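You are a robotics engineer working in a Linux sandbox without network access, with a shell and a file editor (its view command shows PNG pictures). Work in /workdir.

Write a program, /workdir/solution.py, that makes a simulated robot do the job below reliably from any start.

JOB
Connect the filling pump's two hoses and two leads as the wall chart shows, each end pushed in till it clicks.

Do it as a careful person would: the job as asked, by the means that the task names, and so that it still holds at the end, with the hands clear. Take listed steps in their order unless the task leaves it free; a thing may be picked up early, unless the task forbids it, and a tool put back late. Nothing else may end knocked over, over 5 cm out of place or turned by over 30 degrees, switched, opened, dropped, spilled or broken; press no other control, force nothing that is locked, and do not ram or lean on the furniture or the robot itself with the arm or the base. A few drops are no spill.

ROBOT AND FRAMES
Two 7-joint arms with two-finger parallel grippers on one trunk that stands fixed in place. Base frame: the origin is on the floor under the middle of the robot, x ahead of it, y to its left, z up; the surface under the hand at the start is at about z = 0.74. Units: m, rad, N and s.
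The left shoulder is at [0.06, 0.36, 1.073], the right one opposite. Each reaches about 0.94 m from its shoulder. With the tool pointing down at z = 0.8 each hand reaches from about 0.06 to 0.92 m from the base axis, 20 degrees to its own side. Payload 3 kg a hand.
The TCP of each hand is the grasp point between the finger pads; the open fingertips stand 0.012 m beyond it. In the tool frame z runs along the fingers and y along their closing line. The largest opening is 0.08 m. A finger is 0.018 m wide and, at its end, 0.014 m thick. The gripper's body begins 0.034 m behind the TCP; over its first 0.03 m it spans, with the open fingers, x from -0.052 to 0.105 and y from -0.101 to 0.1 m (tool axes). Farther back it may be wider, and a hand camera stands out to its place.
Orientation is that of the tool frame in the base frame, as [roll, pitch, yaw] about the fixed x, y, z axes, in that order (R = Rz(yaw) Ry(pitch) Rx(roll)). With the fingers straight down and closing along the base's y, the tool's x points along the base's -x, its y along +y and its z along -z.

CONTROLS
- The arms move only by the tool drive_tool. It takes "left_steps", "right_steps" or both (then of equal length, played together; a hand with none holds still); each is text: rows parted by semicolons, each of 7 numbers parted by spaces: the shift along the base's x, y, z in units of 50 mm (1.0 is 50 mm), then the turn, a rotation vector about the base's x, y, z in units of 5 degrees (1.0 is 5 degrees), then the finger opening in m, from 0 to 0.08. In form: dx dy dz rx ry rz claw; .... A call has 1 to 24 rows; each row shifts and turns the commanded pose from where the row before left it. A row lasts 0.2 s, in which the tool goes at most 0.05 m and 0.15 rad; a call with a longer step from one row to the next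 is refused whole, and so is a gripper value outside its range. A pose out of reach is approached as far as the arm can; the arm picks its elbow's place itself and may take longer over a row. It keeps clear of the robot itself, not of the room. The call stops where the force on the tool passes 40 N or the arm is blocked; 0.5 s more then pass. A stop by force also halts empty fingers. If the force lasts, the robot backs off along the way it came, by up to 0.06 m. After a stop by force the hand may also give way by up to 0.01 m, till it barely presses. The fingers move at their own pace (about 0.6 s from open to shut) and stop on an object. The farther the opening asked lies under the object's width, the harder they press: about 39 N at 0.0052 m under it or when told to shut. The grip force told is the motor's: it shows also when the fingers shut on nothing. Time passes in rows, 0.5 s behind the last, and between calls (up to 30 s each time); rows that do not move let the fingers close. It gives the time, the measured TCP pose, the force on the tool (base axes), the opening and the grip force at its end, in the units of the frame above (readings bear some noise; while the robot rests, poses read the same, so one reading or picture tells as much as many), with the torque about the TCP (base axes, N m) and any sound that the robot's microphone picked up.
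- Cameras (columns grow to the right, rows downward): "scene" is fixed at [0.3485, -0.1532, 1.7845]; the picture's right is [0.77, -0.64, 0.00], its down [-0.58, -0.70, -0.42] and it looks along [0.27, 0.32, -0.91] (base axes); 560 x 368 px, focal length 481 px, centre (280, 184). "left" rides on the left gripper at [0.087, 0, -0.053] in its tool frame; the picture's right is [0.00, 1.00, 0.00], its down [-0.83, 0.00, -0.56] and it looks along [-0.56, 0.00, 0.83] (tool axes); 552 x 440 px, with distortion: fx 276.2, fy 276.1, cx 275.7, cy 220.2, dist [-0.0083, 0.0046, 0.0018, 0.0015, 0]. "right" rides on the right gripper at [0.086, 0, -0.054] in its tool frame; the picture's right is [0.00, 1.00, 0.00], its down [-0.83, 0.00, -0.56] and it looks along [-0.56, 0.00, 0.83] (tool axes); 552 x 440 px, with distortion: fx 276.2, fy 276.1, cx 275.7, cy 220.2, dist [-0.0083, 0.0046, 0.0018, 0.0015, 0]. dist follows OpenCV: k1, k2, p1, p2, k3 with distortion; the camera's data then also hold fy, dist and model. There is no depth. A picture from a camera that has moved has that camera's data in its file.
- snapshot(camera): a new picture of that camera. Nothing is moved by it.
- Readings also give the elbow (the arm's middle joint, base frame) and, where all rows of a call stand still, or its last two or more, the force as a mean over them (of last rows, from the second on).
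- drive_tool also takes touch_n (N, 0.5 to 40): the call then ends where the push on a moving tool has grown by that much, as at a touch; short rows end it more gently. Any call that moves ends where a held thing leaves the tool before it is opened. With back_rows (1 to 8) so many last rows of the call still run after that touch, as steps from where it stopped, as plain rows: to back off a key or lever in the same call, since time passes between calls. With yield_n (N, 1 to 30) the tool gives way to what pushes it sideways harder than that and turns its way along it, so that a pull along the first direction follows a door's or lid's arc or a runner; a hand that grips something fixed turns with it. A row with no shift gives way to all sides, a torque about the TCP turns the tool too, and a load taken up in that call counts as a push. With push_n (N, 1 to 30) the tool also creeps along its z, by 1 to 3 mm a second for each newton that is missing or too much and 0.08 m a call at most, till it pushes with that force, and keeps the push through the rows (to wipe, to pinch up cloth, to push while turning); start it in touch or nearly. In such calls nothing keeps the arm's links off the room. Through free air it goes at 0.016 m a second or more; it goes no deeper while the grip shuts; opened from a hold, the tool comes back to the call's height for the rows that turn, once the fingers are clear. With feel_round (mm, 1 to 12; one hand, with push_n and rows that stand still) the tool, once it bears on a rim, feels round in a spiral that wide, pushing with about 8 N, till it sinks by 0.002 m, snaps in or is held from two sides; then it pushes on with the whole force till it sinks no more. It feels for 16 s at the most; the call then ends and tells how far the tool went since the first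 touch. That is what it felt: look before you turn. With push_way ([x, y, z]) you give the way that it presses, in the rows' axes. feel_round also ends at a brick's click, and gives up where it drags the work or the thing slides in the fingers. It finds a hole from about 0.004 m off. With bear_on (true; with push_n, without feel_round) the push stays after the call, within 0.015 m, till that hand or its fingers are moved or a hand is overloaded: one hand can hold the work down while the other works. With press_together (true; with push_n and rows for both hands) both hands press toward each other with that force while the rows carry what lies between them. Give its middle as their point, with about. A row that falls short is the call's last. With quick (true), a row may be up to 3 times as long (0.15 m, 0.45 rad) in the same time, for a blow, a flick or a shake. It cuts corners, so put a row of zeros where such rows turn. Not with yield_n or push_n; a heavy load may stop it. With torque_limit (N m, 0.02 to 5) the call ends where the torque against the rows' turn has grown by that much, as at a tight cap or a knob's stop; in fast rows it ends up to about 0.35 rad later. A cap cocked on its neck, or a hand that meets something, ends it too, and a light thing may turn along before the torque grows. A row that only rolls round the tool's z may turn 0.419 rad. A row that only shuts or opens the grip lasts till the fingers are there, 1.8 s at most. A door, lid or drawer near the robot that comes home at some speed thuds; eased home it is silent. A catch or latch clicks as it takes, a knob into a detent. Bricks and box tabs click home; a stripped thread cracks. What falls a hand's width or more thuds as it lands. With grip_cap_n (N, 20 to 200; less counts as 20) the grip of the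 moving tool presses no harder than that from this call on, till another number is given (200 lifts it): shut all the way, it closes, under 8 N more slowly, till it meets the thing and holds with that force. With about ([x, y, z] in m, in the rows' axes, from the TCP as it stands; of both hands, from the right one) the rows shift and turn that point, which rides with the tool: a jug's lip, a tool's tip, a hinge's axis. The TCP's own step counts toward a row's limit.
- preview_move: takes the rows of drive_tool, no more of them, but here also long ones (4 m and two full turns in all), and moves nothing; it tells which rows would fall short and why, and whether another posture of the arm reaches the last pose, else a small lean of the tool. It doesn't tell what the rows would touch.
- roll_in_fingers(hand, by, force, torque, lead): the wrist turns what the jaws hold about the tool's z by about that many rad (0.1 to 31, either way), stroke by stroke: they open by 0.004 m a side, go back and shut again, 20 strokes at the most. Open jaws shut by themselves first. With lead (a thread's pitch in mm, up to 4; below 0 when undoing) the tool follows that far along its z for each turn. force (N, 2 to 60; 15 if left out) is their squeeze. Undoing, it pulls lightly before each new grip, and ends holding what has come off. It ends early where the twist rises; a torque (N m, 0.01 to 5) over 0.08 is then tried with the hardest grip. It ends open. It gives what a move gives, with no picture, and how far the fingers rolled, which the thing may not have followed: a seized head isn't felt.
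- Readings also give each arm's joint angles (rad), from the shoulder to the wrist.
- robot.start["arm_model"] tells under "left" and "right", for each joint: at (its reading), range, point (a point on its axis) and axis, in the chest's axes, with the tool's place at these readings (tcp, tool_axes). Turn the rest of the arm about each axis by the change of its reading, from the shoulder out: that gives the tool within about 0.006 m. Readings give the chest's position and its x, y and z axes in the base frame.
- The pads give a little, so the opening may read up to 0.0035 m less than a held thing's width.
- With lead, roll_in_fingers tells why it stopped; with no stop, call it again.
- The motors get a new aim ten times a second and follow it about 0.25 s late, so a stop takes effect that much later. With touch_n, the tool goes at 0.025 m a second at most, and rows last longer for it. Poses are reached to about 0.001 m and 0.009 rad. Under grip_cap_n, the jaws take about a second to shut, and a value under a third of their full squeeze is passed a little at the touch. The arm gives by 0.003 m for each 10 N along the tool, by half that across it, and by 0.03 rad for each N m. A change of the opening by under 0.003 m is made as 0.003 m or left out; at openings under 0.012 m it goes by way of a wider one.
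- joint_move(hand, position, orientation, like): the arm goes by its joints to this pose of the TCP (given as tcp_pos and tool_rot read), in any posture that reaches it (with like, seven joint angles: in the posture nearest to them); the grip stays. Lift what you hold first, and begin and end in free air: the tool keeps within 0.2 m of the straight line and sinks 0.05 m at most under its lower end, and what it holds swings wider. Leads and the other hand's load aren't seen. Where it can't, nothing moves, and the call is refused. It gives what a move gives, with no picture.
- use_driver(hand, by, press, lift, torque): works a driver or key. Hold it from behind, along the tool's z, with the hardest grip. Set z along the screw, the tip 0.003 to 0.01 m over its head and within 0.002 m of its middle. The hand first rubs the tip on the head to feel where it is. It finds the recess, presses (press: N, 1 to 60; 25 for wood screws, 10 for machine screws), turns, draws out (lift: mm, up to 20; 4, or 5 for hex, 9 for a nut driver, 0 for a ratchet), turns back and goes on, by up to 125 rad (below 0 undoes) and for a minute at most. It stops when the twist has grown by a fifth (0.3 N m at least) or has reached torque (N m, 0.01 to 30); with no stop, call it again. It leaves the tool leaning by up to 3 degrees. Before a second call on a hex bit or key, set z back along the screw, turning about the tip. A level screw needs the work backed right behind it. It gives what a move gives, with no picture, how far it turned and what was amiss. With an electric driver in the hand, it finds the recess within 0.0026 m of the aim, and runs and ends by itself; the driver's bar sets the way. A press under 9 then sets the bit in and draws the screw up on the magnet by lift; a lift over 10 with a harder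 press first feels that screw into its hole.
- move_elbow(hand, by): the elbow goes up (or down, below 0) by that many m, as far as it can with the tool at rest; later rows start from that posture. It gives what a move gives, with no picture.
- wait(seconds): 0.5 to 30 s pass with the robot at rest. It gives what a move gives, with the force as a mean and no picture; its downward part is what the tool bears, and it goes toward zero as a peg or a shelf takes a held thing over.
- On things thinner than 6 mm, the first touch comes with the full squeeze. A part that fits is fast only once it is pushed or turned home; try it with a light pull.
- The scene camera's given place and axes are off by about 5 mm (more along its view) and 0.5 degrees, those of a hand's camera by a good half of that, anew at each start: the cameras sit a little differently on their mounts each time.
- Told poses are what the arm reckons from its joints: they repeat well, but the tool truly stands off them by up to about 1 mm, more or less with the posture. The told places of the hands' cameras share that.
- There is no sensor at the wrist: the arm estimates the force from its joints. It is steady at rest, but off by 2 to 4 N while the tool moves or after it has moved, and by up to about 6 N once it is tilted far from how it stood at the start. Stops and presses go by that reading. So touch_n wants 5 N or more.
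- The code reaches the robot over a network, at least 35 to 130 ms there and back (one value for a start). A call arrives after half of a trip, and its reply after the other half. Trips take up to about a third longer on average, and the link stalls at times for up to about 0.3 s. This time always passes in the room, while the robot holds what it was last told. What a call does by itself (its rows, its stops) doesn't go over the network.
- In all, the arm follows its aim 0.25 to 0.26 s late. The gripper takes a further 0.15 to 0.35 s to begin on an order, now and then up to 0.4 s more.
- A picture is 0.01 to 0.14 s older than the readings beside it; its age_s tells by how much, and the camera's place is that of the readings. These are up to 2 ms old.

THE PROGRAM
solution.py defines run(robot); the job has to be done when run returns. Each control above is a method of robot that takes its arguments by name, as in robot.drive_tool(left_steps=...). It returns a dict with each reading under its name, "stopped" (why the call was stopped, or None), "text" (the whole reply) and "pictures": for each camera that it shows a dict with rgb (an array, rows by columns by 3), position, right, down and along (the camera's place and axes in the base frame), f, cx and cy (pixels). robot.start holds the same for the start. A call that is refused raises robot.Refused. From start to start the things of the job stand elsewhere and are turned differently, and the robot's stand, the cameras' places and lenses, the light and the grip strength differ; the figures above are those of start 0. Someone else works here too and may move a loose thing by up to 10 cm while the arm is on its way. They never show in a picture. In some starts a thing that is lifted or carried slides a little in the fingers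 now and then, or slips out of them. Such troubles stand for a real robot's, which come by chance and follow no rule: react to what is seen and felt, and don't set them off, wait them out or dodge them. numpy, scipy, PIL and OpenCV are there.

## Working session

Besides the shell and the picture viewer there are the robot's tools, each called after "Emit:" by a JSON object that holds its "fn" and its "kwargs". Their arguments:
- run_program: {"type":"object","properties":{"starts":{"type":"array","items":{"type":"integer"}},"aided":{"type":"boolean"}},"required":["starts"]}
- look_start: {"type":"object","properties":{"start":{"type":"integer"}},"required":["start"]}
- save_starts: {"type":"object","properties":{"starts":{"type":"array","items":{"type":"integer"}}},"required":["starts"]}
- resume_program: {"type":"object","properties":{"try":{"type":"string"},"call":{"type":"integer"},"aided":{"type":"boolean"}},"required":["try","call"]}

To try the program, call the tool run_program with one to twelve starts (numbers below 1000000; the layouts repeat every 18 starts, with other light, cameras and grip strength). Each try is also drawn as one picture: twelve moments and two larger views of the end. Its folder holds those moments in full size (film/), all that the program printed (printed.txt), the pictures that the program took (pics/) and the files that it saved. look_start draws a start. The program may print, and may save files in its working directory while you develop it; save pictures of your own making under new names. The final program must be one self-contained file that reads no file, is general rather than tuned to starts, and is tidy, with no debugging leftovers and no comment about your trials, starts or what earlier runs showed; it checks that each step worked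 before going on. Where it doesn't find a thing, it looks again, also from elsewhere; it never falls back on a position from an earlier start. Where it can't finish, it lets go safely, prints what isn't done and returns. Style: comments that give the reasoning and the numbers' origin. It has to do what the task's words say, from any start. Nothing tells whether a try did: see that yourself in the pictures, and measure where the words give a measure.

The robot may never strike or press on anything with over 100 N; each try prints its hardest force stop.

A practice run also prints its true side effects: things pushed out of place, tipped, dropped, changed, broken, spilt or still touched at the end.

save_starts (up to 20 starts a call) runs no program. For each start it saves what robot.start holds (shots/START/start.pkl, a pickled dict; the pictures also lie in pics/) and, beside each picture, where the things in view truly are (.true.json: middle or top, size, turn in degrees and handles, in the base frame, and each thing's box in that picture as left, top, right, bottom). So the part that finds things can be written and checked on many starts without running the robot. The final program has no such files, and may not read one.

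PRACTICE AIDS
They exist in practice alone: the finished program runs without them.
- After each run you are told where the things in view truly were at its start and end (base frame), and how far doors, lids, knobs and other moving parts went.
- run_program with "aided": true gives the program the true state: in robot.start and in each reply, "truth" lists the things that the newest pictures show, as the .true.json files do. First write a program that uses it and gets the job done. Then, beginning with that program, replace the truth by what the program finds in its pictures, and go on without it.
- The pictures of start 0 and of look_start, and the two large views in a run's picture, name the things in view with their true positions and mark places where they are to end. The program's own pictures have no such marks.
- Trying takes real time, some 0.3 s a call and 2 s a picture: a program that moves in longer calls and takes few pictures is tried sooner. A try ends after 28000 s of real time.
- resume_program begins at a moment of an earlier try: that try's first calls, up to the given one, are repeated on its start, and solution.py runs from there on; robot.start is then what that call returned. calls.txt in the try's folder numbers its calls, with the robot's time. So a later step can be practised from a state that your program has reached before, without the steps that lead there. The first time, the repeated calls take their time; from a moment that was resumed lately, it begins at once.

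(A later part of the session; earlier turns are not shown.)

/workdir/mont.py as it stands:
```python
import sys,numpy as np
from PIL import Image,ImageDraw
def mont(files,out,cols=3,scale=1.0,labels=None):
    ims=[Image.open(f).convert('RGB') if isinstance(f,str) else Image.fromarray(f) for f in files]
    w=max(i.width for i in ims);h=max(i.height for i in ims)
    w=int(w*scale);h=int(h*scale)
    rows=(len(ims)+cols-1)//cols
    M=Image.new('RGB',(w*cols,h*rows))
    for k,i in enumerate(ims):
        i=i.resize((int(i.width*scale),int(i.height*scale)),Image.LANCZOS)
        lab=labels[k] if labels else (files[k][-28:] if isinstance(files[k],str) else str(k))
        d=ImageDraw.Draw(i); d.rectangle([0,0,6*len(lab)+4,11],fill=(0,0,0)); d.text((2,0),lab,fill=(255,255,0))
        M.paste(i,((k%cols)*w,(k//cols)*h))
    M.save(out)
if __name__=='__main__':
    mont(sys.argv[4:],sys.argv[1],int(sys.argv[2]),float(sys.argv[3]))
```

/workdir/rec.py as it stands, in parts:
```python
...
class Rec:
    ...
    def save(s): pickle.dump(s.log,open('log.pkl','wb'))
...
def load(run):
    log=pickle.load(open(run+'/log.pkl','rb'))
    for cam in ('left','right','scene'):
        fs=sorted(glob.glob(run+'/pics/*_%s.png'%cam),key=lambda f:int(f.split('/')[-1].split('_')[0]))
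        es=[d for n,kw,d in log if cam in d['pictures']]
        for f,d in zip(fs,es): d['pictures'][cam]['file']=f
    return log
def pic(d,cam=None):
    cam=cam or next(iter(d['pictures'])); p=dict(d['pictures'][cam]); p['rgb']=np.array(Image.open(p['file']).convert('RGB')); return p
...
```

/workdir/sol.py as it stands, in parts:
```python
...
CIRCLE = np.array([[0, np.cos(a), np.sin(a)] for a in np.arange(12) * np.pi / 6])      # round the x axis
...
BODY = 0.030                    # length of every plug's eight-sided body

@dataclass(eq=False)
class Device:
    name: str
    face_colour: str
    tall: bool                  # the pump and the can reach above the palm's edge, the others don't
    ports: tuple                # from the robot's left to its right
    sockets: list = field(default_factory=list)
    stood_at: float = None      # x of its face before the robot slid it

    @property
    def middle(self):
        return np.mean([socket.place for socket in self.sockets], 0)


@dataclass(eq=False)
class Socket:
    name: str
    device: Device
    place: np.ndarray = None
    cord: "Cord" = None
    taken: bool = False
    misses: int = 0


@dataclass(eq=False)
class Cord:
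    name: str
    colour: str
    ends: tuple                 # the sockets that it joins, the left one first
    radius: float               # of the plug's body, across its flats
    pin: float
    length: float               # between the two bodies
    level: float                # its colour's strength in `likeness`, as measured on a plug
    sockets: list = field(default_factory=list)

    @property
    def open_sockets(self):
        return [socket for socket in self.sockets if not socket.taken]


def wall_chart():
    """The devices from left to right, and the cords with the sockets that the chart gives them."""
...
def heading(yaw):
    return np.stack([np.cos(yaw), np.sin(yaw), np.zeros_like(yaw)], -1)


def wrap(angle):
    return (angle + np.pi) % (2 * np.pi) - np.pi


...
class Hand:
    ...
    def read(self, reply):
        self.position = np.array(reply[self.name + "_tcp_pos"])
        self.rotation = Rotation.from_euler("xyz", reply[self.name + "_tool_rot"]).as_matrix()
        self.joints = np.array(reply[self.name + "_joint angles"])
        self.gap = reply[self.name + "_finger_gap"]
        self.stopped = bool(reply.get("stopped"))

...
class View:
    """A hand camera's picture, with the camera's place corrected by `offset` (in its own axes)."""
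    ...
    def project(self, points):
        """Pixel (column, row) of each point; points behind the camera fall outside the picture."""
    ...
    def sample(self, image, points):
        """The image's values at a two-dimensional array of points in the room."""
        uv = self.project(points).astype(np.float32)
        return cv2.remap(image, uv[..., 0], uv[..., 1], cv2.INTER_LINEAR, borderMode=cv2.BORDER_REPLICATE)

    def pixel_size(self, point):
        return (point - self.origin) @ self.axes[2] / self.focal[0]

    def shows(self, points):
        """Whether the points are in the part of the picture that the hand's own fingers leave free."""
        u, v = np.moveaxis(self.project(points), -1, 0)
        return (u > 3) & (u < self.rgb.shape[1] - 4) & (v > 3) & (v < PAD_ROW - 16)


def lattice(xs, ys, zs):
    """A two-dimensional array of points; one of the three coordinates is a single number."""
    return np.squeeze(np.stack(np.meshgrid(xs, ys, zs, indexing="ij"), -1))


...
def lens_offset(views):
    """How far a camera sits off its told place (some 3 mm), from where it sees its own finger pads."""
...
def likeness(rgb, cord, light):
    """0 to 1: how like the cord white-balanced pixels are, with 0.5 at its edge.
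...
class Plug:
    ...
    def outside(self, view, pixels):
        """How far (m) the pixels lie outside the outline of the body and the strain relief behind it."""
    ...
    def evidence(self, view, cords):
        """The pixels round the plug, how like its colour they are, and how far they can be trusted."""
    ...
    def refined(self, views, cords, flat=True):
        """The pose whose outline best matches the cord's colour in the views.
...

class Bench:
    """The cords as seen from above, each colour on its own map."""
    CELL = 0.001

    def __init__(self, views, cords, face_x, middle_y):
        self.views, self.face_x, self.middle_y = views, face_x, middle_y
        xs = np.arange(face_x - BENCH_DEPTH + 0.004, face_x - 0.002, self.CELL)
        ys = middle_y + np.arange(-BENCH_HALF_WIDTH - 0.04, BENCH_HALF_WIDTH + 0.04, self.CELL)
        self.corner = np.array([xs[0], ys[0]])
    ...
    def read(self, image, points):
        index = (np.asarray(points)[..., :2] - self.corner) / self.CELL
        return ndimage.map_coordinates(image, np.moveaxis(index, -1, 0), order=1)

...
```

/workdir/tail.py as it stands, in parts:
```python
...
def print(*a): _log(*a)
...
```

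View /workdir/v/a.png

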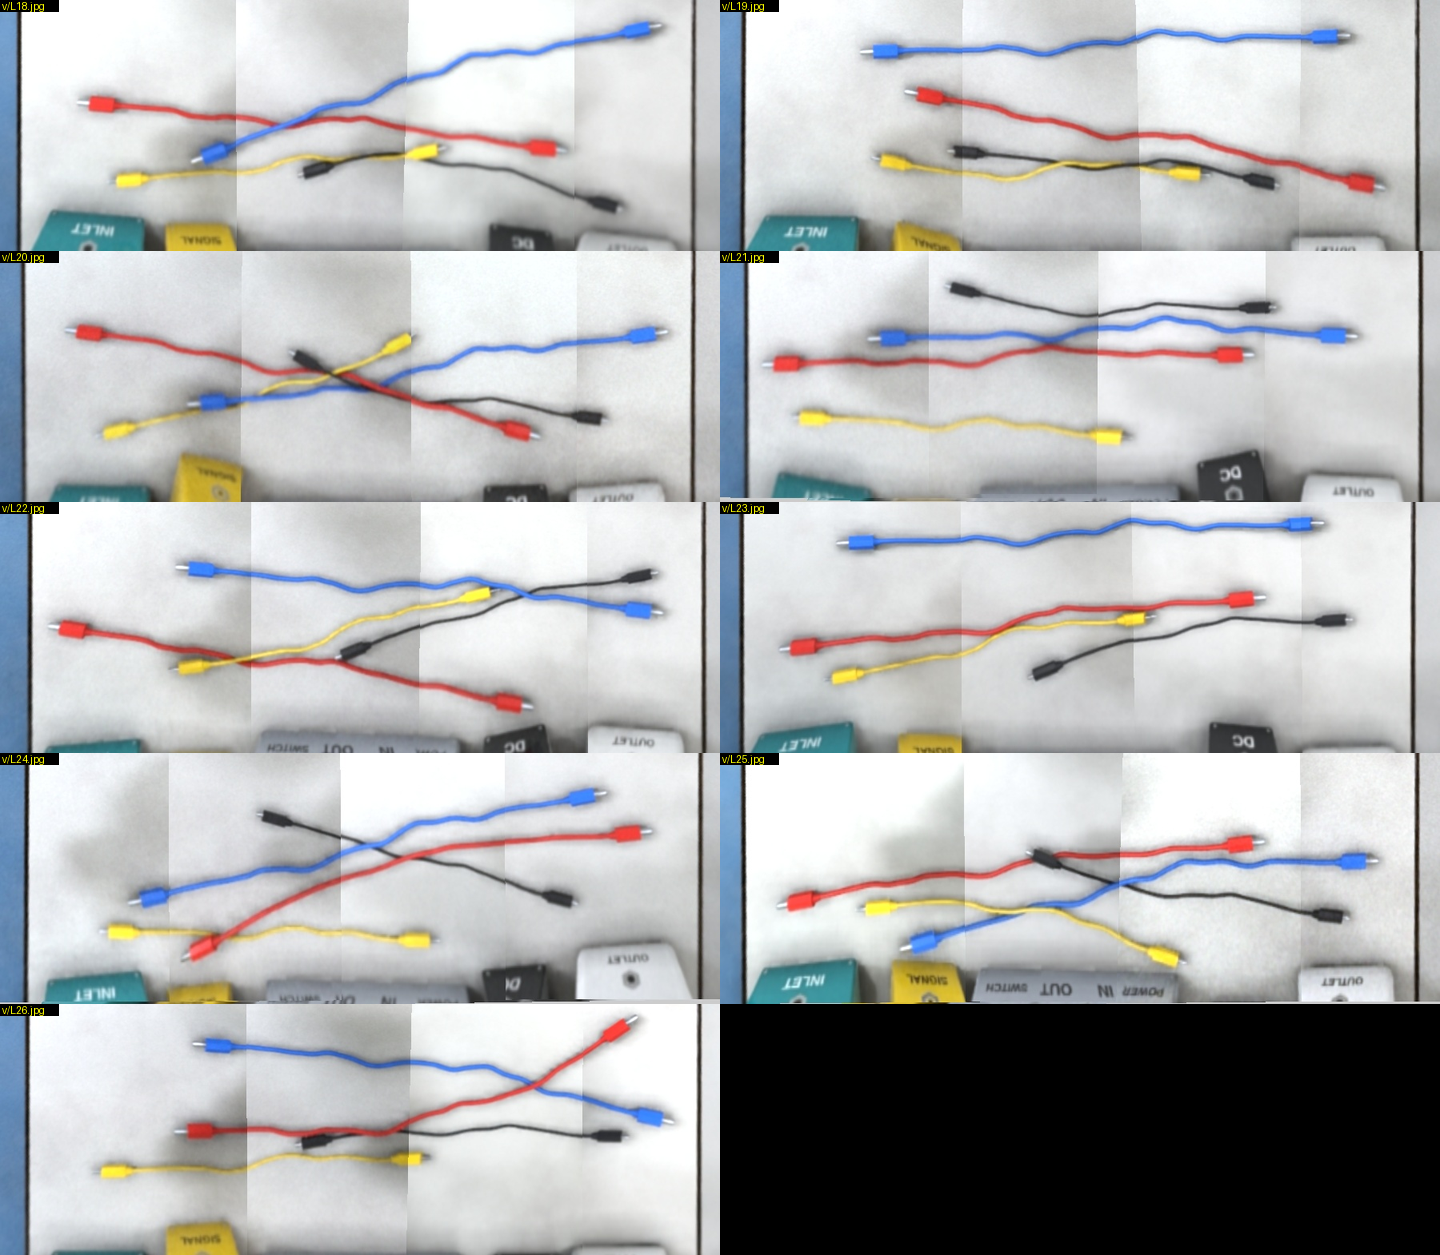

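View /workdir/v/b.png

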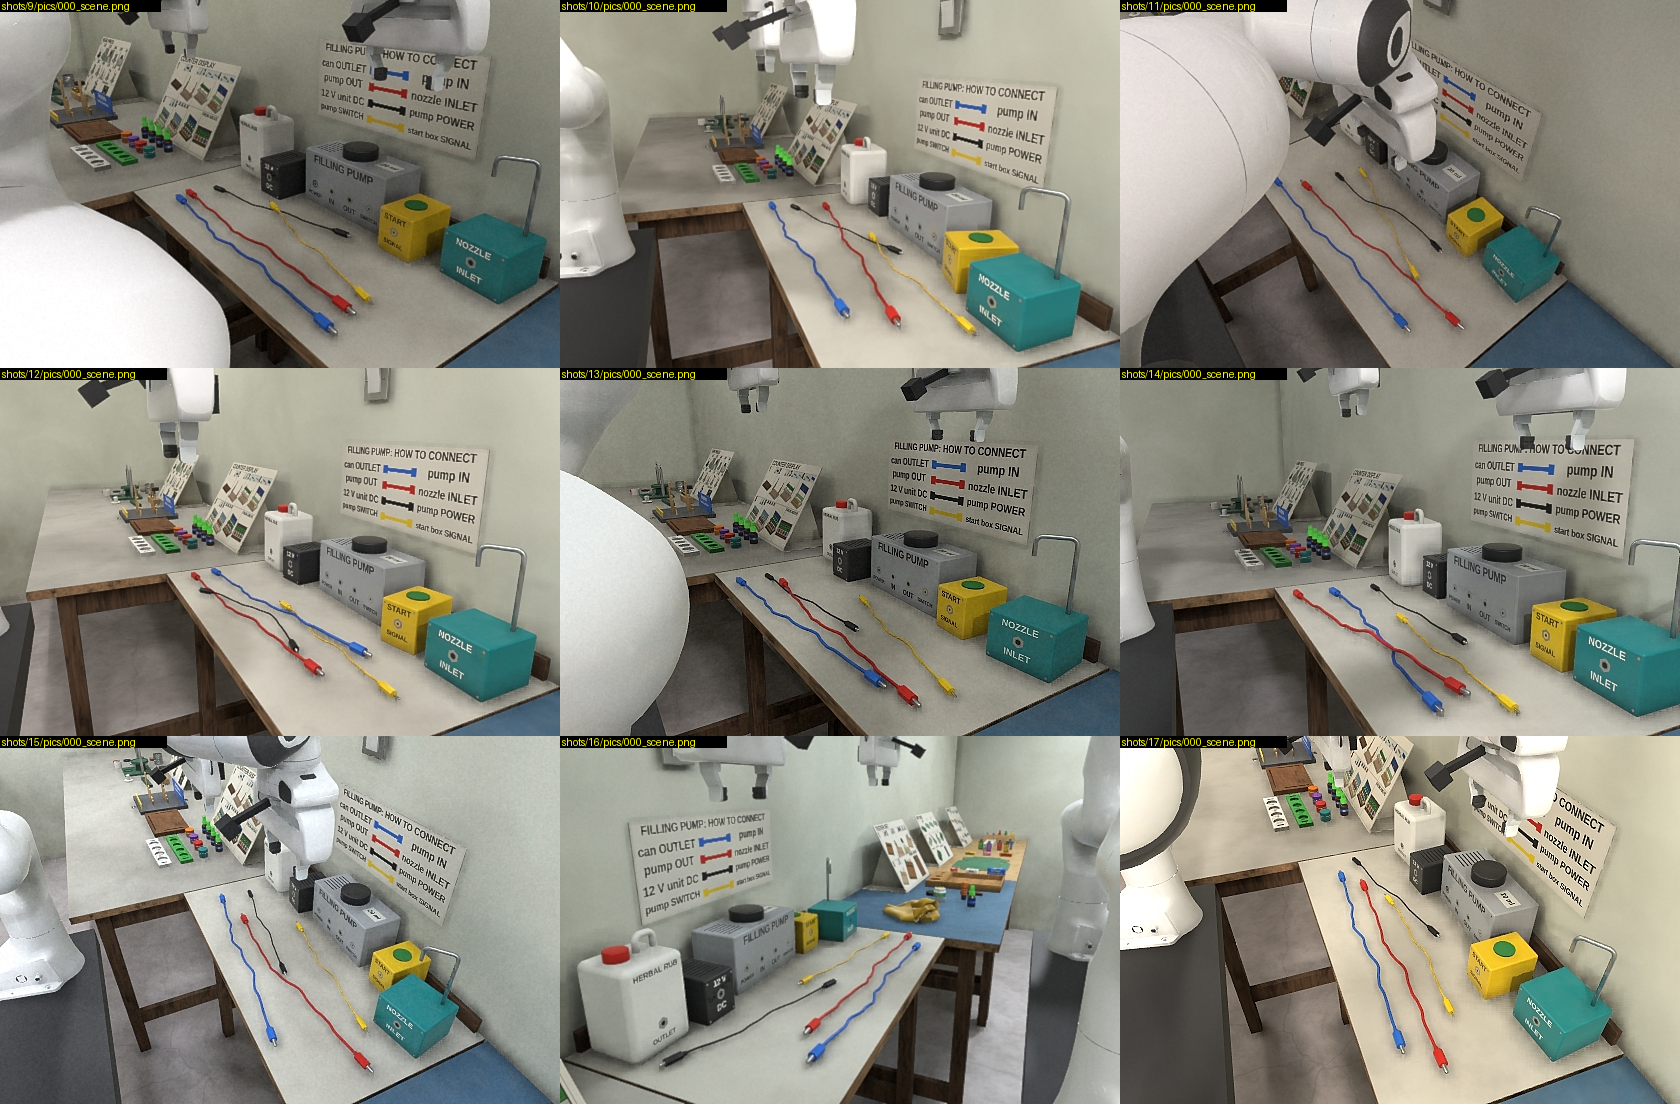

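```bash
cd /workdir; cat > t10.py <<'E'
from sol import *
import rec
log=rec.load('runs/010_start19')
off={h:lens_offset([View(rec.pic(d,h),np.zeros(3)) for n,k,d in log[1:] if h in d['pictures']][:4]) if 0 else lens_offset([View(rec.pic(d,h),np.zeros(3)) for d in [d for n,k,d in log[1:] if h in d['pictures']][:4]]) for h in('left','right')}
tiles=[]
for lo,hi,name in((160,174,'black plug'),(269,283,'black plug'),(209,223,'yellow plug'),(99,113,'red coupling')):
    row=[]
    for i in range(lo,hi):
        n,k,d=log[i]
        if n=='snapshot':
            h=k['camera']; v=View(rec.pic(d,h),off[h])
            ts=[t for t in d['truth'] if t['name']==name]
            if not ts: continue
            t=min(ts,key=lambda t:np.linalg.norm(np.array(t['centre'])[:2]-np.array(d[h+'_tcp_pos'])[:2]))
            c=np.array(t['centre']); span=np.arange(-.04,.04,.0002)
            im=v.sample(v.rgb,c+lattice(span,span,0)@v.axes).transpose(1,0,2)
            im=(np.clip(im/255,0,1)**.6*255).astype(np.uint8).copy(); cv2.circle(im,(200,200),2,(0,255,0),-1)
            row.append(im); print(i,t)
    tiles.append(np.hstack(row[-4:]))
cv2.imwrite('v/a.png',np.vstack(tiles)[...,::-1])
E
python3 t10.py | cut -c1-260 | sed -n '1p;5p;9p;13p'
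```

```text
Traceback (most recent call last):
  File "/workdir/t10.py", line 14, in <module>
    t=min(ts,key=lambda t:np.linalg.norm(np.array(t['centre'])[:2]-np.array(d[h+'_tcp_pos'])[:2]))
  File "/workdir/t10.py", line 14, in <lambda>
    t=min(ts,key=lambda t:np.linalg.norm(np.array(t['centre'])[:2]-np.array(d[h+'_tcp_pos'])[:2]))
                                                                            ~^^^^^^^^^^^^^^
KeyError: 'left_tcp_pos'
```

View /workdir/v/a.png

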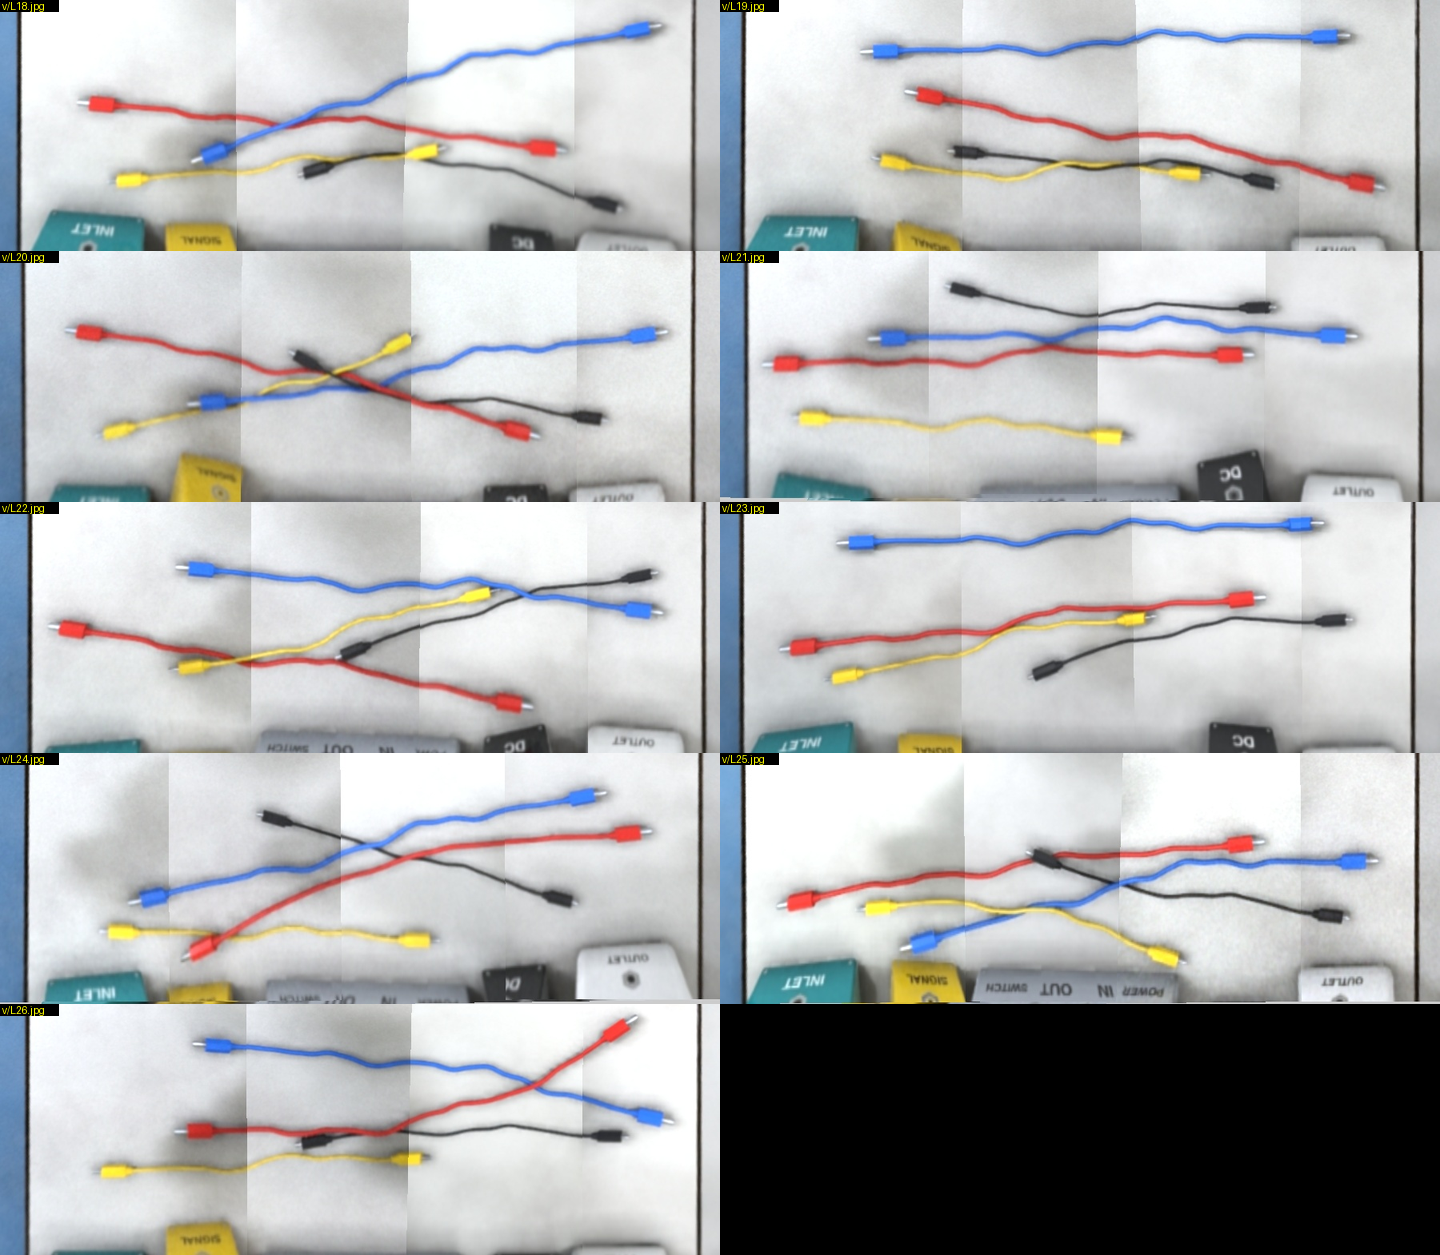

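```bash
cd /workdir; sed -i "s/np.array(d\[h+'_tcp_pos'\])\[:2\]/np.array(log[hi-2][2].get(h+'_tcp_pos') or log[hi-3][2][h+'_tcp_pos'])[:2]/" t10.py; python3 t10.py | cut -c1-260 | sed -n '1p;5p;9p;13p' && python3 -c "
from PIL import Image; a=Image.open('v/a.png'); a.resize((a.width*3//4,a.height*3//4)).save('v/d.png')"
```

```text
163 {'name': 'black plug', 'centre': [0.525, -0.02, 0.746], 'size': [0.013, 0.013, 0.04], 'yaw': 125.0, 'tilt': 90, 'foot_top_z': [0.74, 0.753]}
272 {'name': 'black plug', 'centre': [0.587, 0.31, 0.747], 'size': [0.013, 0.013, 0.04], 'yaw': 73.0, 'tilt': 87, 'foot_top_z': [0.739, 0.755]}
212 {'name': 'yellow plug', 'centre': [0.603, -0.141, 0.746], 'size': [0.013, 0.013, 0.044], 'yaw': 168.0, 'tilt': 90, 'foot_top_z': [0.74, 0.753]}
102 {'name': 'red coupling', 'centre': [0.585, 0.447, 0.748], 'size': [0.017, 0.017, 0.046], 'yaw': 166.0, 'tilt': 90, 'foot_top_z': [0.74, 0.757]}
```

View /workdir/v/d.png

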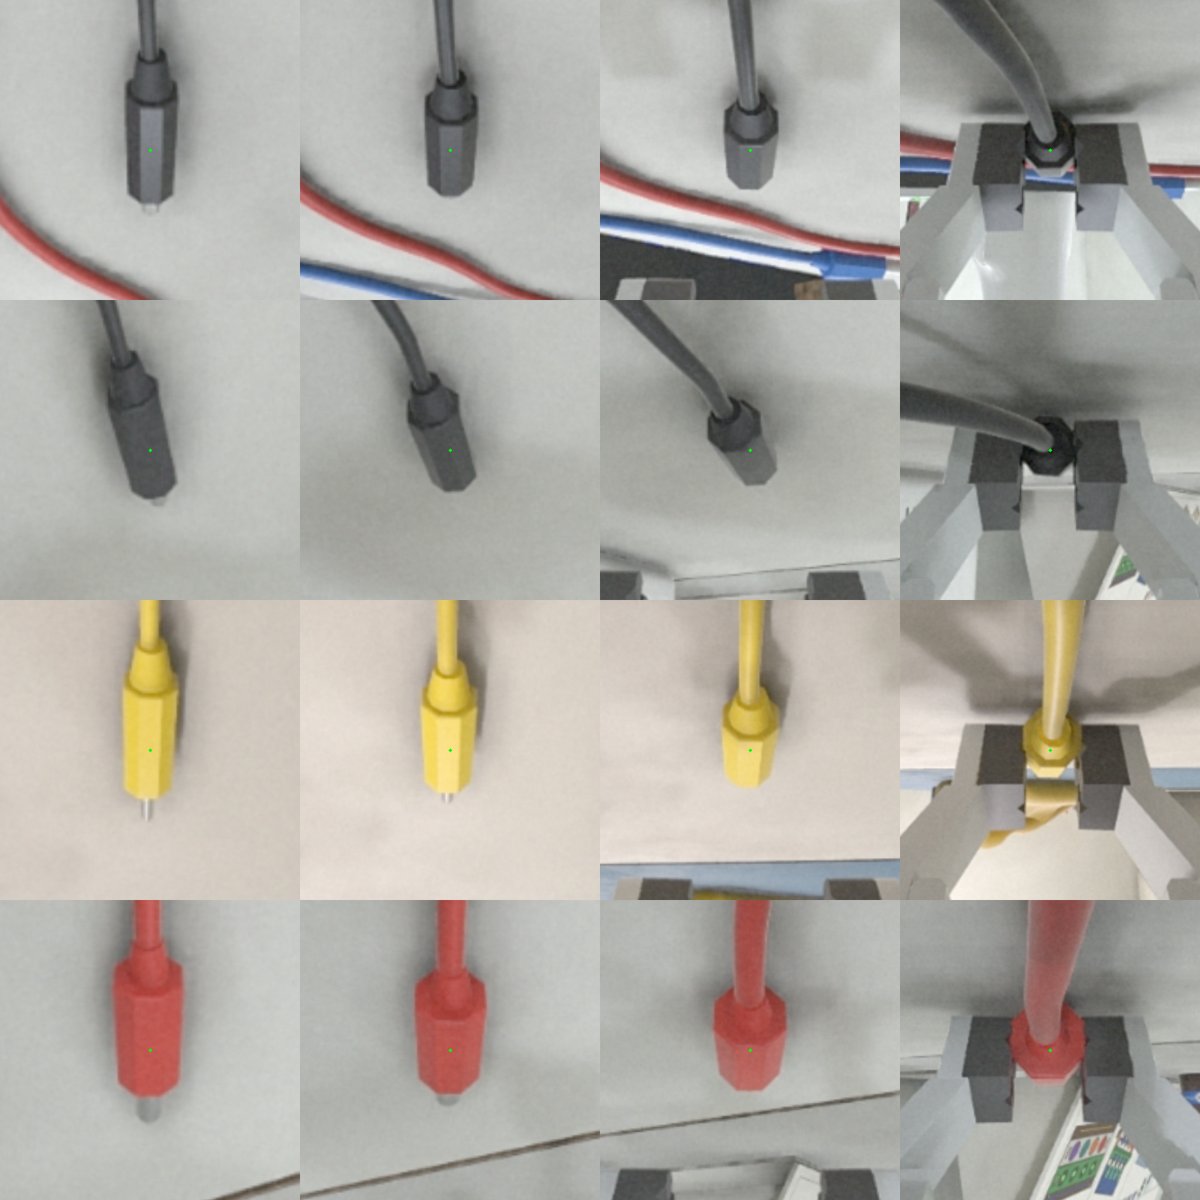

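```bash
cd /workdir; cat > t11.py <<'E'
from sol import *
import rec
np.set_printoptions(precision=1,suppress=True)
log=rec.load('runs/010_start19')
off={h:lens_offset([View(rec.pic(d,h),np.zeros(3)) for d in [d for n,k,d in log[1:] if h in d['pictures']][:4]]) for h in('left','right')}
dev,cords=wall_chart(); C={c.colour:c for c in cords}
tiles=[]
for lo,hi,name,yaw in((160,174,'black plug',-140),(269,283,'black plug',78),(209,223,'yellow plug',-97),(99,113,'red coupling',63)):
    ids=[i for i in range(lo,hi) if log[i][0]=='snapshot'][-4:-1]; h=log[ids[0]][1]['camera']
    V=[View(rec.pic(log[i][2],h),off[h]) for i in ids]; c=C[name.split()[0]]
    tcp=np.array(log[ids[-1]-1][2][h+'_tcp_pos'])
    t=min([t for t in log[ids[0]][2]['truth'] if t['name']==name],key=lambda t:np.linalg.norm(t['centre']-tcp))
    p0=Plug(c,np.array(t['centre'])-c.pin/2*heading(np.radians(yaw)),np.radians(yaw))
    for nm,vs,flat in(('0',V[:1],1),('1',V[1:2],1),('2',V[2:],1),('all',V,1),('5dof',V,0)):
        p=p0.refined(vs,cords,flat); e=p.centre-p0.centre
        print(name,nm,np.array([e@heading(p.yaw),e@heading(p.yaw+1.57),e[2]])*1e3,'yaw %.0f pitch %.0f fit %.2f'%(np.degrees(p.yaw),np.degrees(p.pitch),p.fit))
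        if nm=='all': pa=p
    row=[]
    for v in V:
        px,like,tr=p0.evidence(v,cords); im=np.full((440*3,552*3,3),128,np.uint8)
        for q,l,o in zip(px,like,pa.outside(v,px)): cv2.circle(im,tuple(np.round(q*3).astype(int).tolist()),3,(int(255*l),int(255*l),255 if o<0 else 0),-1)
        u,w=(v.project(p0.centre)*3).astype(int); row.append(cv2.getRectSubPix(im,(300,300),(float(u),float(w))))
    tiles.append(np.hstack(row))
cv2.imwrite('v/d.png',np.vstack(tiles[:3]))
E
python3 t11.py
```

```text
black plug 0 [-0.9  0.3  0. ] yaw -141 pitch 0 fit 0.70
black plug 1 [-2.5  0.3  0. ] yaw -140 pitch 0 fit 0.75
black plug 2 [-4.9  0.   0. ] yaw -140 pitch 0 fit 0.76
black plug all [-2.3  0.2  0. ] yaw -141 pitch 0 fit 0.70
black plug 5dof [-2.5  0.2  0.8] yaw -140 pitch 12 fit 0.74
black plug 0 [-3.4 -1.4 -1. ] yaw 77 pitch 0 fit 0.71
black plug 1 [-0.7 -1.2 -1. ] yaw 77 pitch 0 fit 0.76
black plug 2 [-6.3 -0.5 -1. ] yaw 77 pitch 0 fit 0.75
black plug all [-3.2 -1.1 -1. ] yaw 77 pitch 0 fit 0.70
black plug 5dof [-2.9 -0.9 -0.2] yaw 80 pitch 10 fit 0.75
yellow plug 0 [ 2.7 -0.5  0. ] yaw -97 pitch 0 fit 0.87
yellow plug 1 [ 2.7 -0.7  0. ] yaw -97 pitch 0 fit 0.84
yellow plug 2 [ 3.7 -0.6  0. ] yaw -97 pitch 0 fit 0.79
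yellow plug all [ 2.8 -0.6  0. ] yaw -97 pitch 0 fit 0.78
yellow plug 5dof [ 2.3 -0.6  0.6] yaw -97 pitch 0 fit 0.79
red coupling 0 [ 1.2 -0.3 -0.1] yaw 63 pitch 0 fit 0.90
red coupling 1 [ 1.2 -0.2 -0.1] yaw 63 pitch 0 fit 0.87
red coupling 2 [ 1.5 -0.1 -0.1] yaw 63 pitch 0 fit 0.83
red coupling all [ 1.2 -0.2 -0.1] yaw 63 pitch 0 fit 0.83
red coupling 5dof [ 1.  -0.2  0.1] yaw 63 pitch 4 fit 0.84
```

View /workdir/v/d.png

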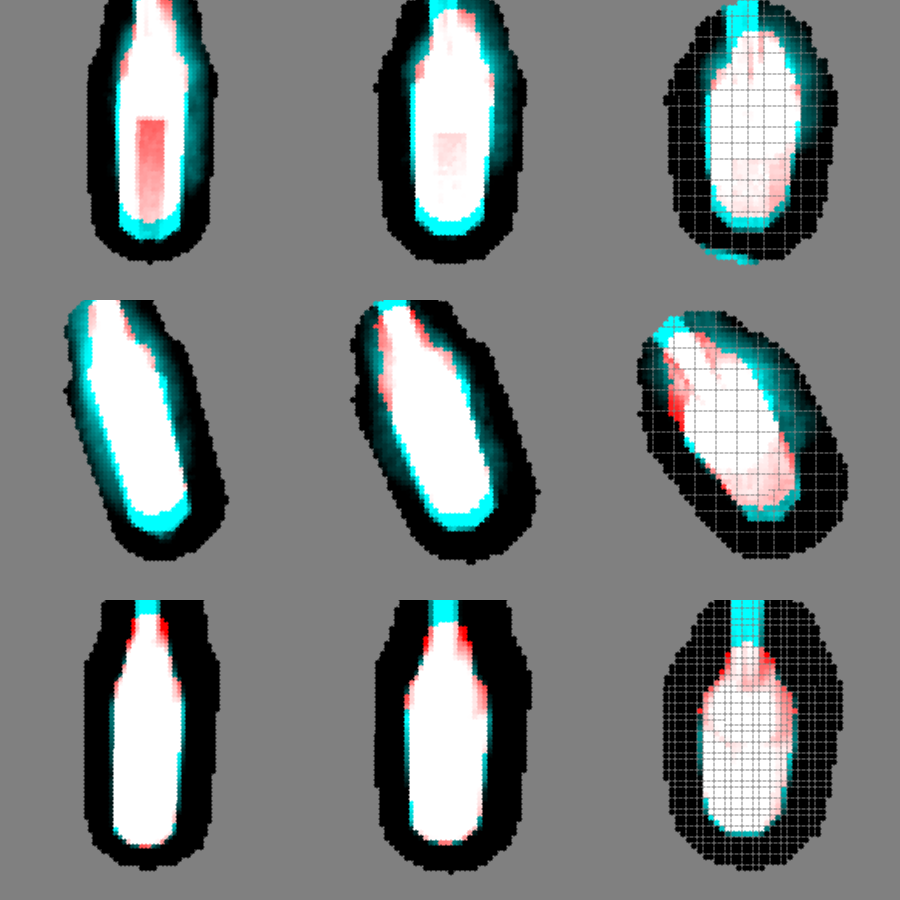

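```bash
cd /workdir; python3 - <<'E'
s=open('sol.py').read()
a=s.index('@dataclass(eq=False)\nclass Plug:'); b=s.index('class Bench:')
s=s[:a]+'''@dataclass(eq=False)
class Plug:
    """A plug that lies flat on the bench."""
    cord: Cord
    centre: np.ndarray          # of its body
    yaw: float                  # the way its pin points
    fit: float = 1.0            # the share of its outline that the worst picture bears out

    def outside(self, view, pixels):
        """How far (m) the pixels lie outside the outline of the body and the strain relief behind it."""
        axes = Rotation.from_euler("Z", self.yaw).as_matrix()
        body = 1.04 * self.cord.radius      # midway between the flats and the corners
        distances = []
        for part in (((BODY / 2, body), (-BODY / 2, body)), ((-BODY / 2, CONE[0]), (-BODY / 2 - CONE[2], CONE[1]))):
            rims = np.vstack([along * X + radius * CIRCLE for along, radius in part])
            hull = view.project(self.centre + rims @ axes.T)
            hull = hull[cv2.convexHull(hull.astype(np.float32), returnPoints=False)[:, 0]]
            normals = (np.roll(hull, -1, 0) - hull)[:, ::-1] * [1, -1]
            normals /= np.linalg.norm(normals, axis=1, keepdims=True)
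            distances.append((pixels @ normals.T - (hull * normals).sum(1)).max(1))
        return np.min(distances, 0) * view.pixel_size(self.centre)

    def evidence(self, view, cords):
        """The pixels round the plug, how like its colour they are, and how far they can be trusted."""
        span = np.arange(-0.032, 0.032, 0.0008)
        points = self.centre + lattice(span, span, 0) @ view.axes
        pixels = view.project(points).reshape(-1, 2)
        ground = self.centre + lattice(*[np.arange(-0.035, 0.036, 0.005)] * 2, -self.cord.radius)
        rgb = view.sample(view.rgb, points) / np.percentile(view.sample(view.rgb, ground), 60, (0, 1))
        # Sharpening tells the plug's crisp edge from the soft shade that hugs it.
        sharp = rgb + SHARP[0] * (rgb - cv2.GaussianBlur(rgb, (0, 0), SHARP[1]))
        near = (self.outside(view, pixels) < 0.006) & view.shows(points).ravel()
        # Where another cord shows, it may lie over the plug. Black can't be told from shade so simply.
        hidden = np.max([likeness(rgb, cord, 1) for cord in cords if cord is not self.cord and cord.colour != "black"], 0)
        return pixels[near], likeness(sharp, self.cord, 1).ravel()[near], 1 - hidden.ravel()[near]

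    def refined(self, views, cords):
        """The pose whose outline best matches the cord's colour in the views."""
        seen = [(view, *self.evidence(view, cords)) for view in views
                if view.shows(self.centre + lattice([-0.015, 0.015], [-0.015, 0.015], 0)).all()]
        if not seen:
            return Plug(self.cord, self.centre, self.yaw, fit=0)

        def posed(values):
            x, y, swing = values / 1000     # in mm, as the solver likes its unknowns near 1
            return Plug(self.cord, self.centre + [x, y, 0], self.yaw + 2 * swing / BODY)

        def outlines(values):
            for view, pixels, like, trust in seen:
                blur = max(0.0016, 2 * view.pixel_size(self.centre))
                yield np.clip(0.5 - posed(values).outside(view, pixels) / blur, 0, 1), like, trust

        def misfit(values):
            return np.concatenate([(outline - like) * trust for outline, like, trust in outlines(values)])

        values = least_squares(misfit, np.zeros(3), xtol=0.01, ftol=1e-3, max_nfev=25).x
        plug = posed(values)
        plug.fit = min(np.minimum(outline, like) @ trust / (np.maximum(outline, like) @ trust + 1e-6)
                       for outline, like, trust in outlines(values))
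        return plug


CONE = [0.0043, 0.003, 0.008]
SHARP = [1.0, 3]


'''+s[b:]
open('sol.py','w').write(s)
E
cat > t12.py <<'E'
import sol
from sol import *
import rec,pickle,os,sys
np.set_printoptions(precision=1,suppress=True,linewidth=200)
dev,cords=wall_chart(); C={c.colour:c for c in cords}
def collect(run):
    log=rec.load(run); out=[]
    off={h:lens_offset([View(rec.pic(d,h),np.zeros(3)) for d in [d for n,k,d in log[1:] if h in d['pictures']][:4]]) for h in('left','right')}
    for i in range(70,len(log)-5):
        if all(log[i+k][0]=='snapshot' for k in(0,2,4)) and log[i+1][0]==log[i+3][0]=='drive_tool':
            h=log[i][1]['camera']; tcp=np.array(log[i+3][2][h+'_tcp_pos'])
            if abs(tcp[2]-.794)>.004: continue
            V=[View(rec.pic(log[i+k][2],h),off[h]) for k in(0,2,4)]
            for t in log[i][2]['truth']:
                if t['name'].split()[-1] in('plug','coupling') and np.linalg.norm((t['centre']-tcp)[:2])<.03 and abs(t['tilt']-90)<4 and t['centre'][2]<.7495:
                    c=C[t['name'].split()[0]]; ce=np.append(t['centre'][:2],.74+c.radius)
                    yaw0=np.arctan2(V[0].axes[2][1],V[0].axes[2][0])
                    p=max((Plug(c,ce-c.pin/2*heading(y),y).refined(V[:1],cords) for y in yaw0+np.radians([0,30,-30,180])),key=lambda p:p.fit)
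                    out.append((i,V,Plug(c,ce-c.pin/2*heading(p.yaw),p.yaw),np.degrees(wrap(p.yaw-yaw0))))
    return out
D=collect(sys.argv[1])
def ev(verbose=False):
    E={}
    for i,V,p0,dy in D:
        p=Plug(p0.cord,p0.centre+[.002,.002,0],p0.yaw+.05).refined(V,cords); e=p.centre-p0.centre
        r=np.array([e@heading(p.yaw)*1e3,e@heading(p.yaw+1.57)*1e3,p.fit*100]); E.setdefault(p0.cord.colour,[]).append(r)
        if verbose: print(i,p0.cord.colour,'%.0f'%dy,r)
    print(sol.CONE,sol.SHARP,*['%s %s±%s'%(k,np.mean(v,0),np.std(v,0)[:1]) for k,v in E.items()])
if __name__=='__main__':
  ev(True)
  for sh in([0,3],[1,3],[2,3],[2,2],[3,2]):
    for cone in([.0043,.003,.008],[.0043,.003,.006]):
        sol.SHARP=sh; sol.CONE=cone; ev()
E
python3 t12.py runs/010_start19
```

```text
74 red 24 [ 1.4 -1.1 85.5]
102 red -1 [ 1.3 -0.4 83.9]
163 black 1 [-3.7  0.4 63.8]
212 yellow -1 [ 2.4 -0.6 77.3]
244 black 19 [-0.7 -1.2 70.6]
272 black 11 [-2.1 -1.6 71.9]
322 yellow -1 [ 1.4 -0.4 86.6]
351 blue -0 [ 0.9  0.1 88.4]
379 blue 0 [ 1.2 -0.  87.9]
407 blue 0 [ 1.8 -0.2 87.8]
435 blue -173 [-6.6  0.7 57.4]
756 yellow 23 [ 1.1 -1.6 79.1]
784 yellow -2 [ 1.2 -2.  82.6]
816 black -1 [-1.4 -0.5 50.3]
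864 black -1 [ 1.2 -0.6 61.1]
917 black -1 [ 1.3 -0.2 74.9]
[0.0043, 0.003, 0.008] [1.0, 3] red [ 1.3 -0.7 84.7]±[0.] black [-0.9 -0.6 65.4]±[1.8] yellow [ 1.5 -1.2 81.4]±[0.5] blue [-0.7  0.1 80.4]±[3.4]
[0.0043, 0.003, 0.008] [0, 3] red [ 1.3 -0.7 86.1]±[0.1] black [-2.1 -0.6 66.5]±[1.5] yellow [ 1.5 -1.2 82.4]±[0.5] blue [-1.1  0.2 80.2]±[4.1]
[0.0043, 0.003, 0.006] [0, 3] red [ 1.2 -0.7 86. ]±[0.] black [-2.6 -0.6 66.6]±[1.6] yellow [ 1.  -1.2 82.6]±[0.5] blue [-1.4  0.2 80.1]±[4.3]
[0.0043, 0.003, 0.008] [1, 3] red [ 1.3 -0.7 84.7]±[0.] black [-0.9 -0.6 65.4]±[1.8] yellow [ 1.5 -1.2 81.4]±[0.5] blue [-0.7  0.1 80.4]±[3.4]
[0.0043, 0.003, 0.006] [1, 3] red [ 1.2 -0.7 84.6]±[0.] black [-1.8 -0.6 65.8]±[1.7] yellow [ 1.1 -1.1 81.6]±[0.5] blue [-0.7  0.1 80.1]±[3.4]
[0.0043, 0.003, 0.008] [2, 3] red [ 1.3 -0.7 84. ]±[0.] black [-0.4 -0.6 64.7]±[1.7] yellow [ 1.5 -1.1 80.7]±[0.5] blue [-0.   0.1 80.2]±[2.3]
[0.0043, 0.003, 0.006] [2, 3] red [ 1.2 -0.7 83.9]±[0.] black [-1.2 -0.6 64.9]±[1.8] yellow [ 1.1 -1.1 80.9]±[0.5] blue [-0.   0.1 79.9]±[2.1]
[0.0043, 0.003, 0.008] [2, 2] red [ 1.3 -0.7 83.6]±[0.] black [-0.3 -0.6 63.8]±[1.6] yellow [ 1.5 -1.1 80.4]±[0.6] blue [-0.5  0.1 79.4]±[3.1]
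[0.0043, 0.003, 0.006] [2, 2] red [ 1.2 -0.7 83.5]±[0.] black [-1.  -0.6 64.1]±[1.6] yellow [ 1.1 -1.1 80.6]±[0.5] blue [-0.6  0.1 79.1]±[3.]
[0.0043, 0.003, 0.008] [3, 2] red [ 1.3 -0.7 83. ]±[0.] black [ 0.2 -0.6 62.9]±[1.6] yellow [ 1.5 -1.1 79.6]±[0.5] blue [-0.   0.1 79.2]±[2.3]
[0.0043, 0.003, 0.006] [3, 2] red [ 1.2 -0.7 82.8]±[0.] black [-0.4 -0.6 63. ]±[1.6] yellow [ 1.2 -1.1 79.8]±[0.5] blue [-0.1  0.1 78.9]±[2.3]
```

```bash
cd /workdir; python3 - <<'E'
s=open('sol.py').read()
s=s.replace('''        return pixels[near], likeness(sharp, self.cord, 1).ravel()[near], 1 - hidden.ravel()[near]
''','''        # Seen from behind, the front edge has no such shade and no cord at it, so it counts most.
        front = view.project(self.centre + BODY / 2 * heading(self.yaw))
        weight = np.where(np.linalg.norm(pixels - front, axis=1) * view.pixel_size(self.centre) < SHARP[2], 1, SHARP[3])
        return pixels[near], likeness(sharp, self.cord, 1).ravel()[near], (weight * (1 - hidden.ravel()))[near]
''').replace('SHARP = [1.0, 3]','SHARP = [1.5, 3, 0.012, 0.4]').replace('CONE = [0.0043, 0.003, 0.008]','CONE = [0.0043, 0.003, 0.007]')
open('sol.py','w').write(s)
s=open('t12.py').read()
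s=s[:s.index("  for sh in(")]+'''  D=[d for d in D if abs(d[3])<90]
  for sh in([0,3,.012,.4],[1.5,3,.012,.4],[1.5,3,.012,.25],[0,3,.012,.25],[1.5,3,.009,.3],[3,3,.012,.3]):
        sol.SHARP=sh; ev()
'''
open('t12.py','w').write(s)
E
python3 t12.py runs/010_start19 | cut -c1-170
```

```text
74 red -156 [14.3  0.7 92.8]
102 red 180 [13.8  0.3 93.6]
163 black -1 [ 2.9  0.3 60.2]
212 yellow -1 [ 3.  -0.5 83.1]
244 black -158 [ 9.2  0.9 81. ]
272 black -168 [ 8.7  1.4 84.3]
322 yellow -1 [ 1.9 -0.4 87.9]
351 blue -1 [ 1.1  0.  89.9]
379 blue 180 [15.1  0.4 94.9]
407 blue 0 [ 2.1 -0.2 89.8]
435 blue -174 [-7.8  0.8 47.4]
756 yellow 23 [ 0.4 -1.6 83.4]
784 yellow -1 [ 2.1 -1.8 85.4]
816 black -0 [ 1.6 -1.  52.6]
864 black -180 [ 8.9  0.5 82.7]
917 black 180 [ 8.6 -0.1 87.2]
[0.0043, 0.003, 0.007] [1.5, 3, 0.012, 0.4] red [14.1  0.5 93.2]±[0.3] black [ 6.6  0.3 74.7]±[3.2] yellow [ 1.9 -1.1 85. ]±[0.9] blue [ 2.6  0.3 80.5]±[8.2]
[0.0043, 0.003, 0.007] [0, 3, 0.012, 0.4] black [ 1.9 -0.5 60.5]±[0.6] yellow [ 1.7 -1.1 86.4]±[0.8] blue [ 1.4 -0.  91.4]±[0.5]
[0.0043, 0.003, 0.007] [1.5, 3, 0.012, 0.4] black [ 2.2 -0.4 56.4]±[0.6] yellow [ 1.9 -1.1 85. ]±[0.9] blue [ 1.6 -0.1 89.9]±[0.5]
[0.0043, 0.003, 0.007] [1.5, 3, 0.012, 0.25] black [ 2.5 -0.4 59. ]±[0.7] yellow [ 2.  -1.  86.5]±[1.] blue [ 1.6 -0.1 90.9]±[0.5]
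[0.0043, 0.003, 0.007] [0, 3, 0.012, 0.25] black [ 2.1 -0.6 63.6]±[0.7] yellow [ 1.8 -1.1 87.9]±[0.9] blue [ 1.4 -0.  92.4]±[0.5]
[0.0043, 0.003, 0.007] [1.5, 3, 0.009, 0.3] black [ 2.4 -0.5 59. ]±[0.7] yellow [ 1.9 -1.  85.4]±[1.] blue [ 1.6 -0.1 90.2]±[0.5]
[0.0043, 0.003, 0.007] [3, 3, 0.012, 0.3] black [ 2.5 -0.3 55. ]±[0.7] yellow [ 2.  -1.  85.1]±[1.] blue [ 1.7 -0.1 89.8]±[0.6]
```

```bash
cd /workdir; python3 mont.py v/d.png 2 0.8 $(for n in 11 12 13 14 15 18 22 28; do echo runs/010_start19/bench$n.jpg; done)
```

```text
(no output)
```

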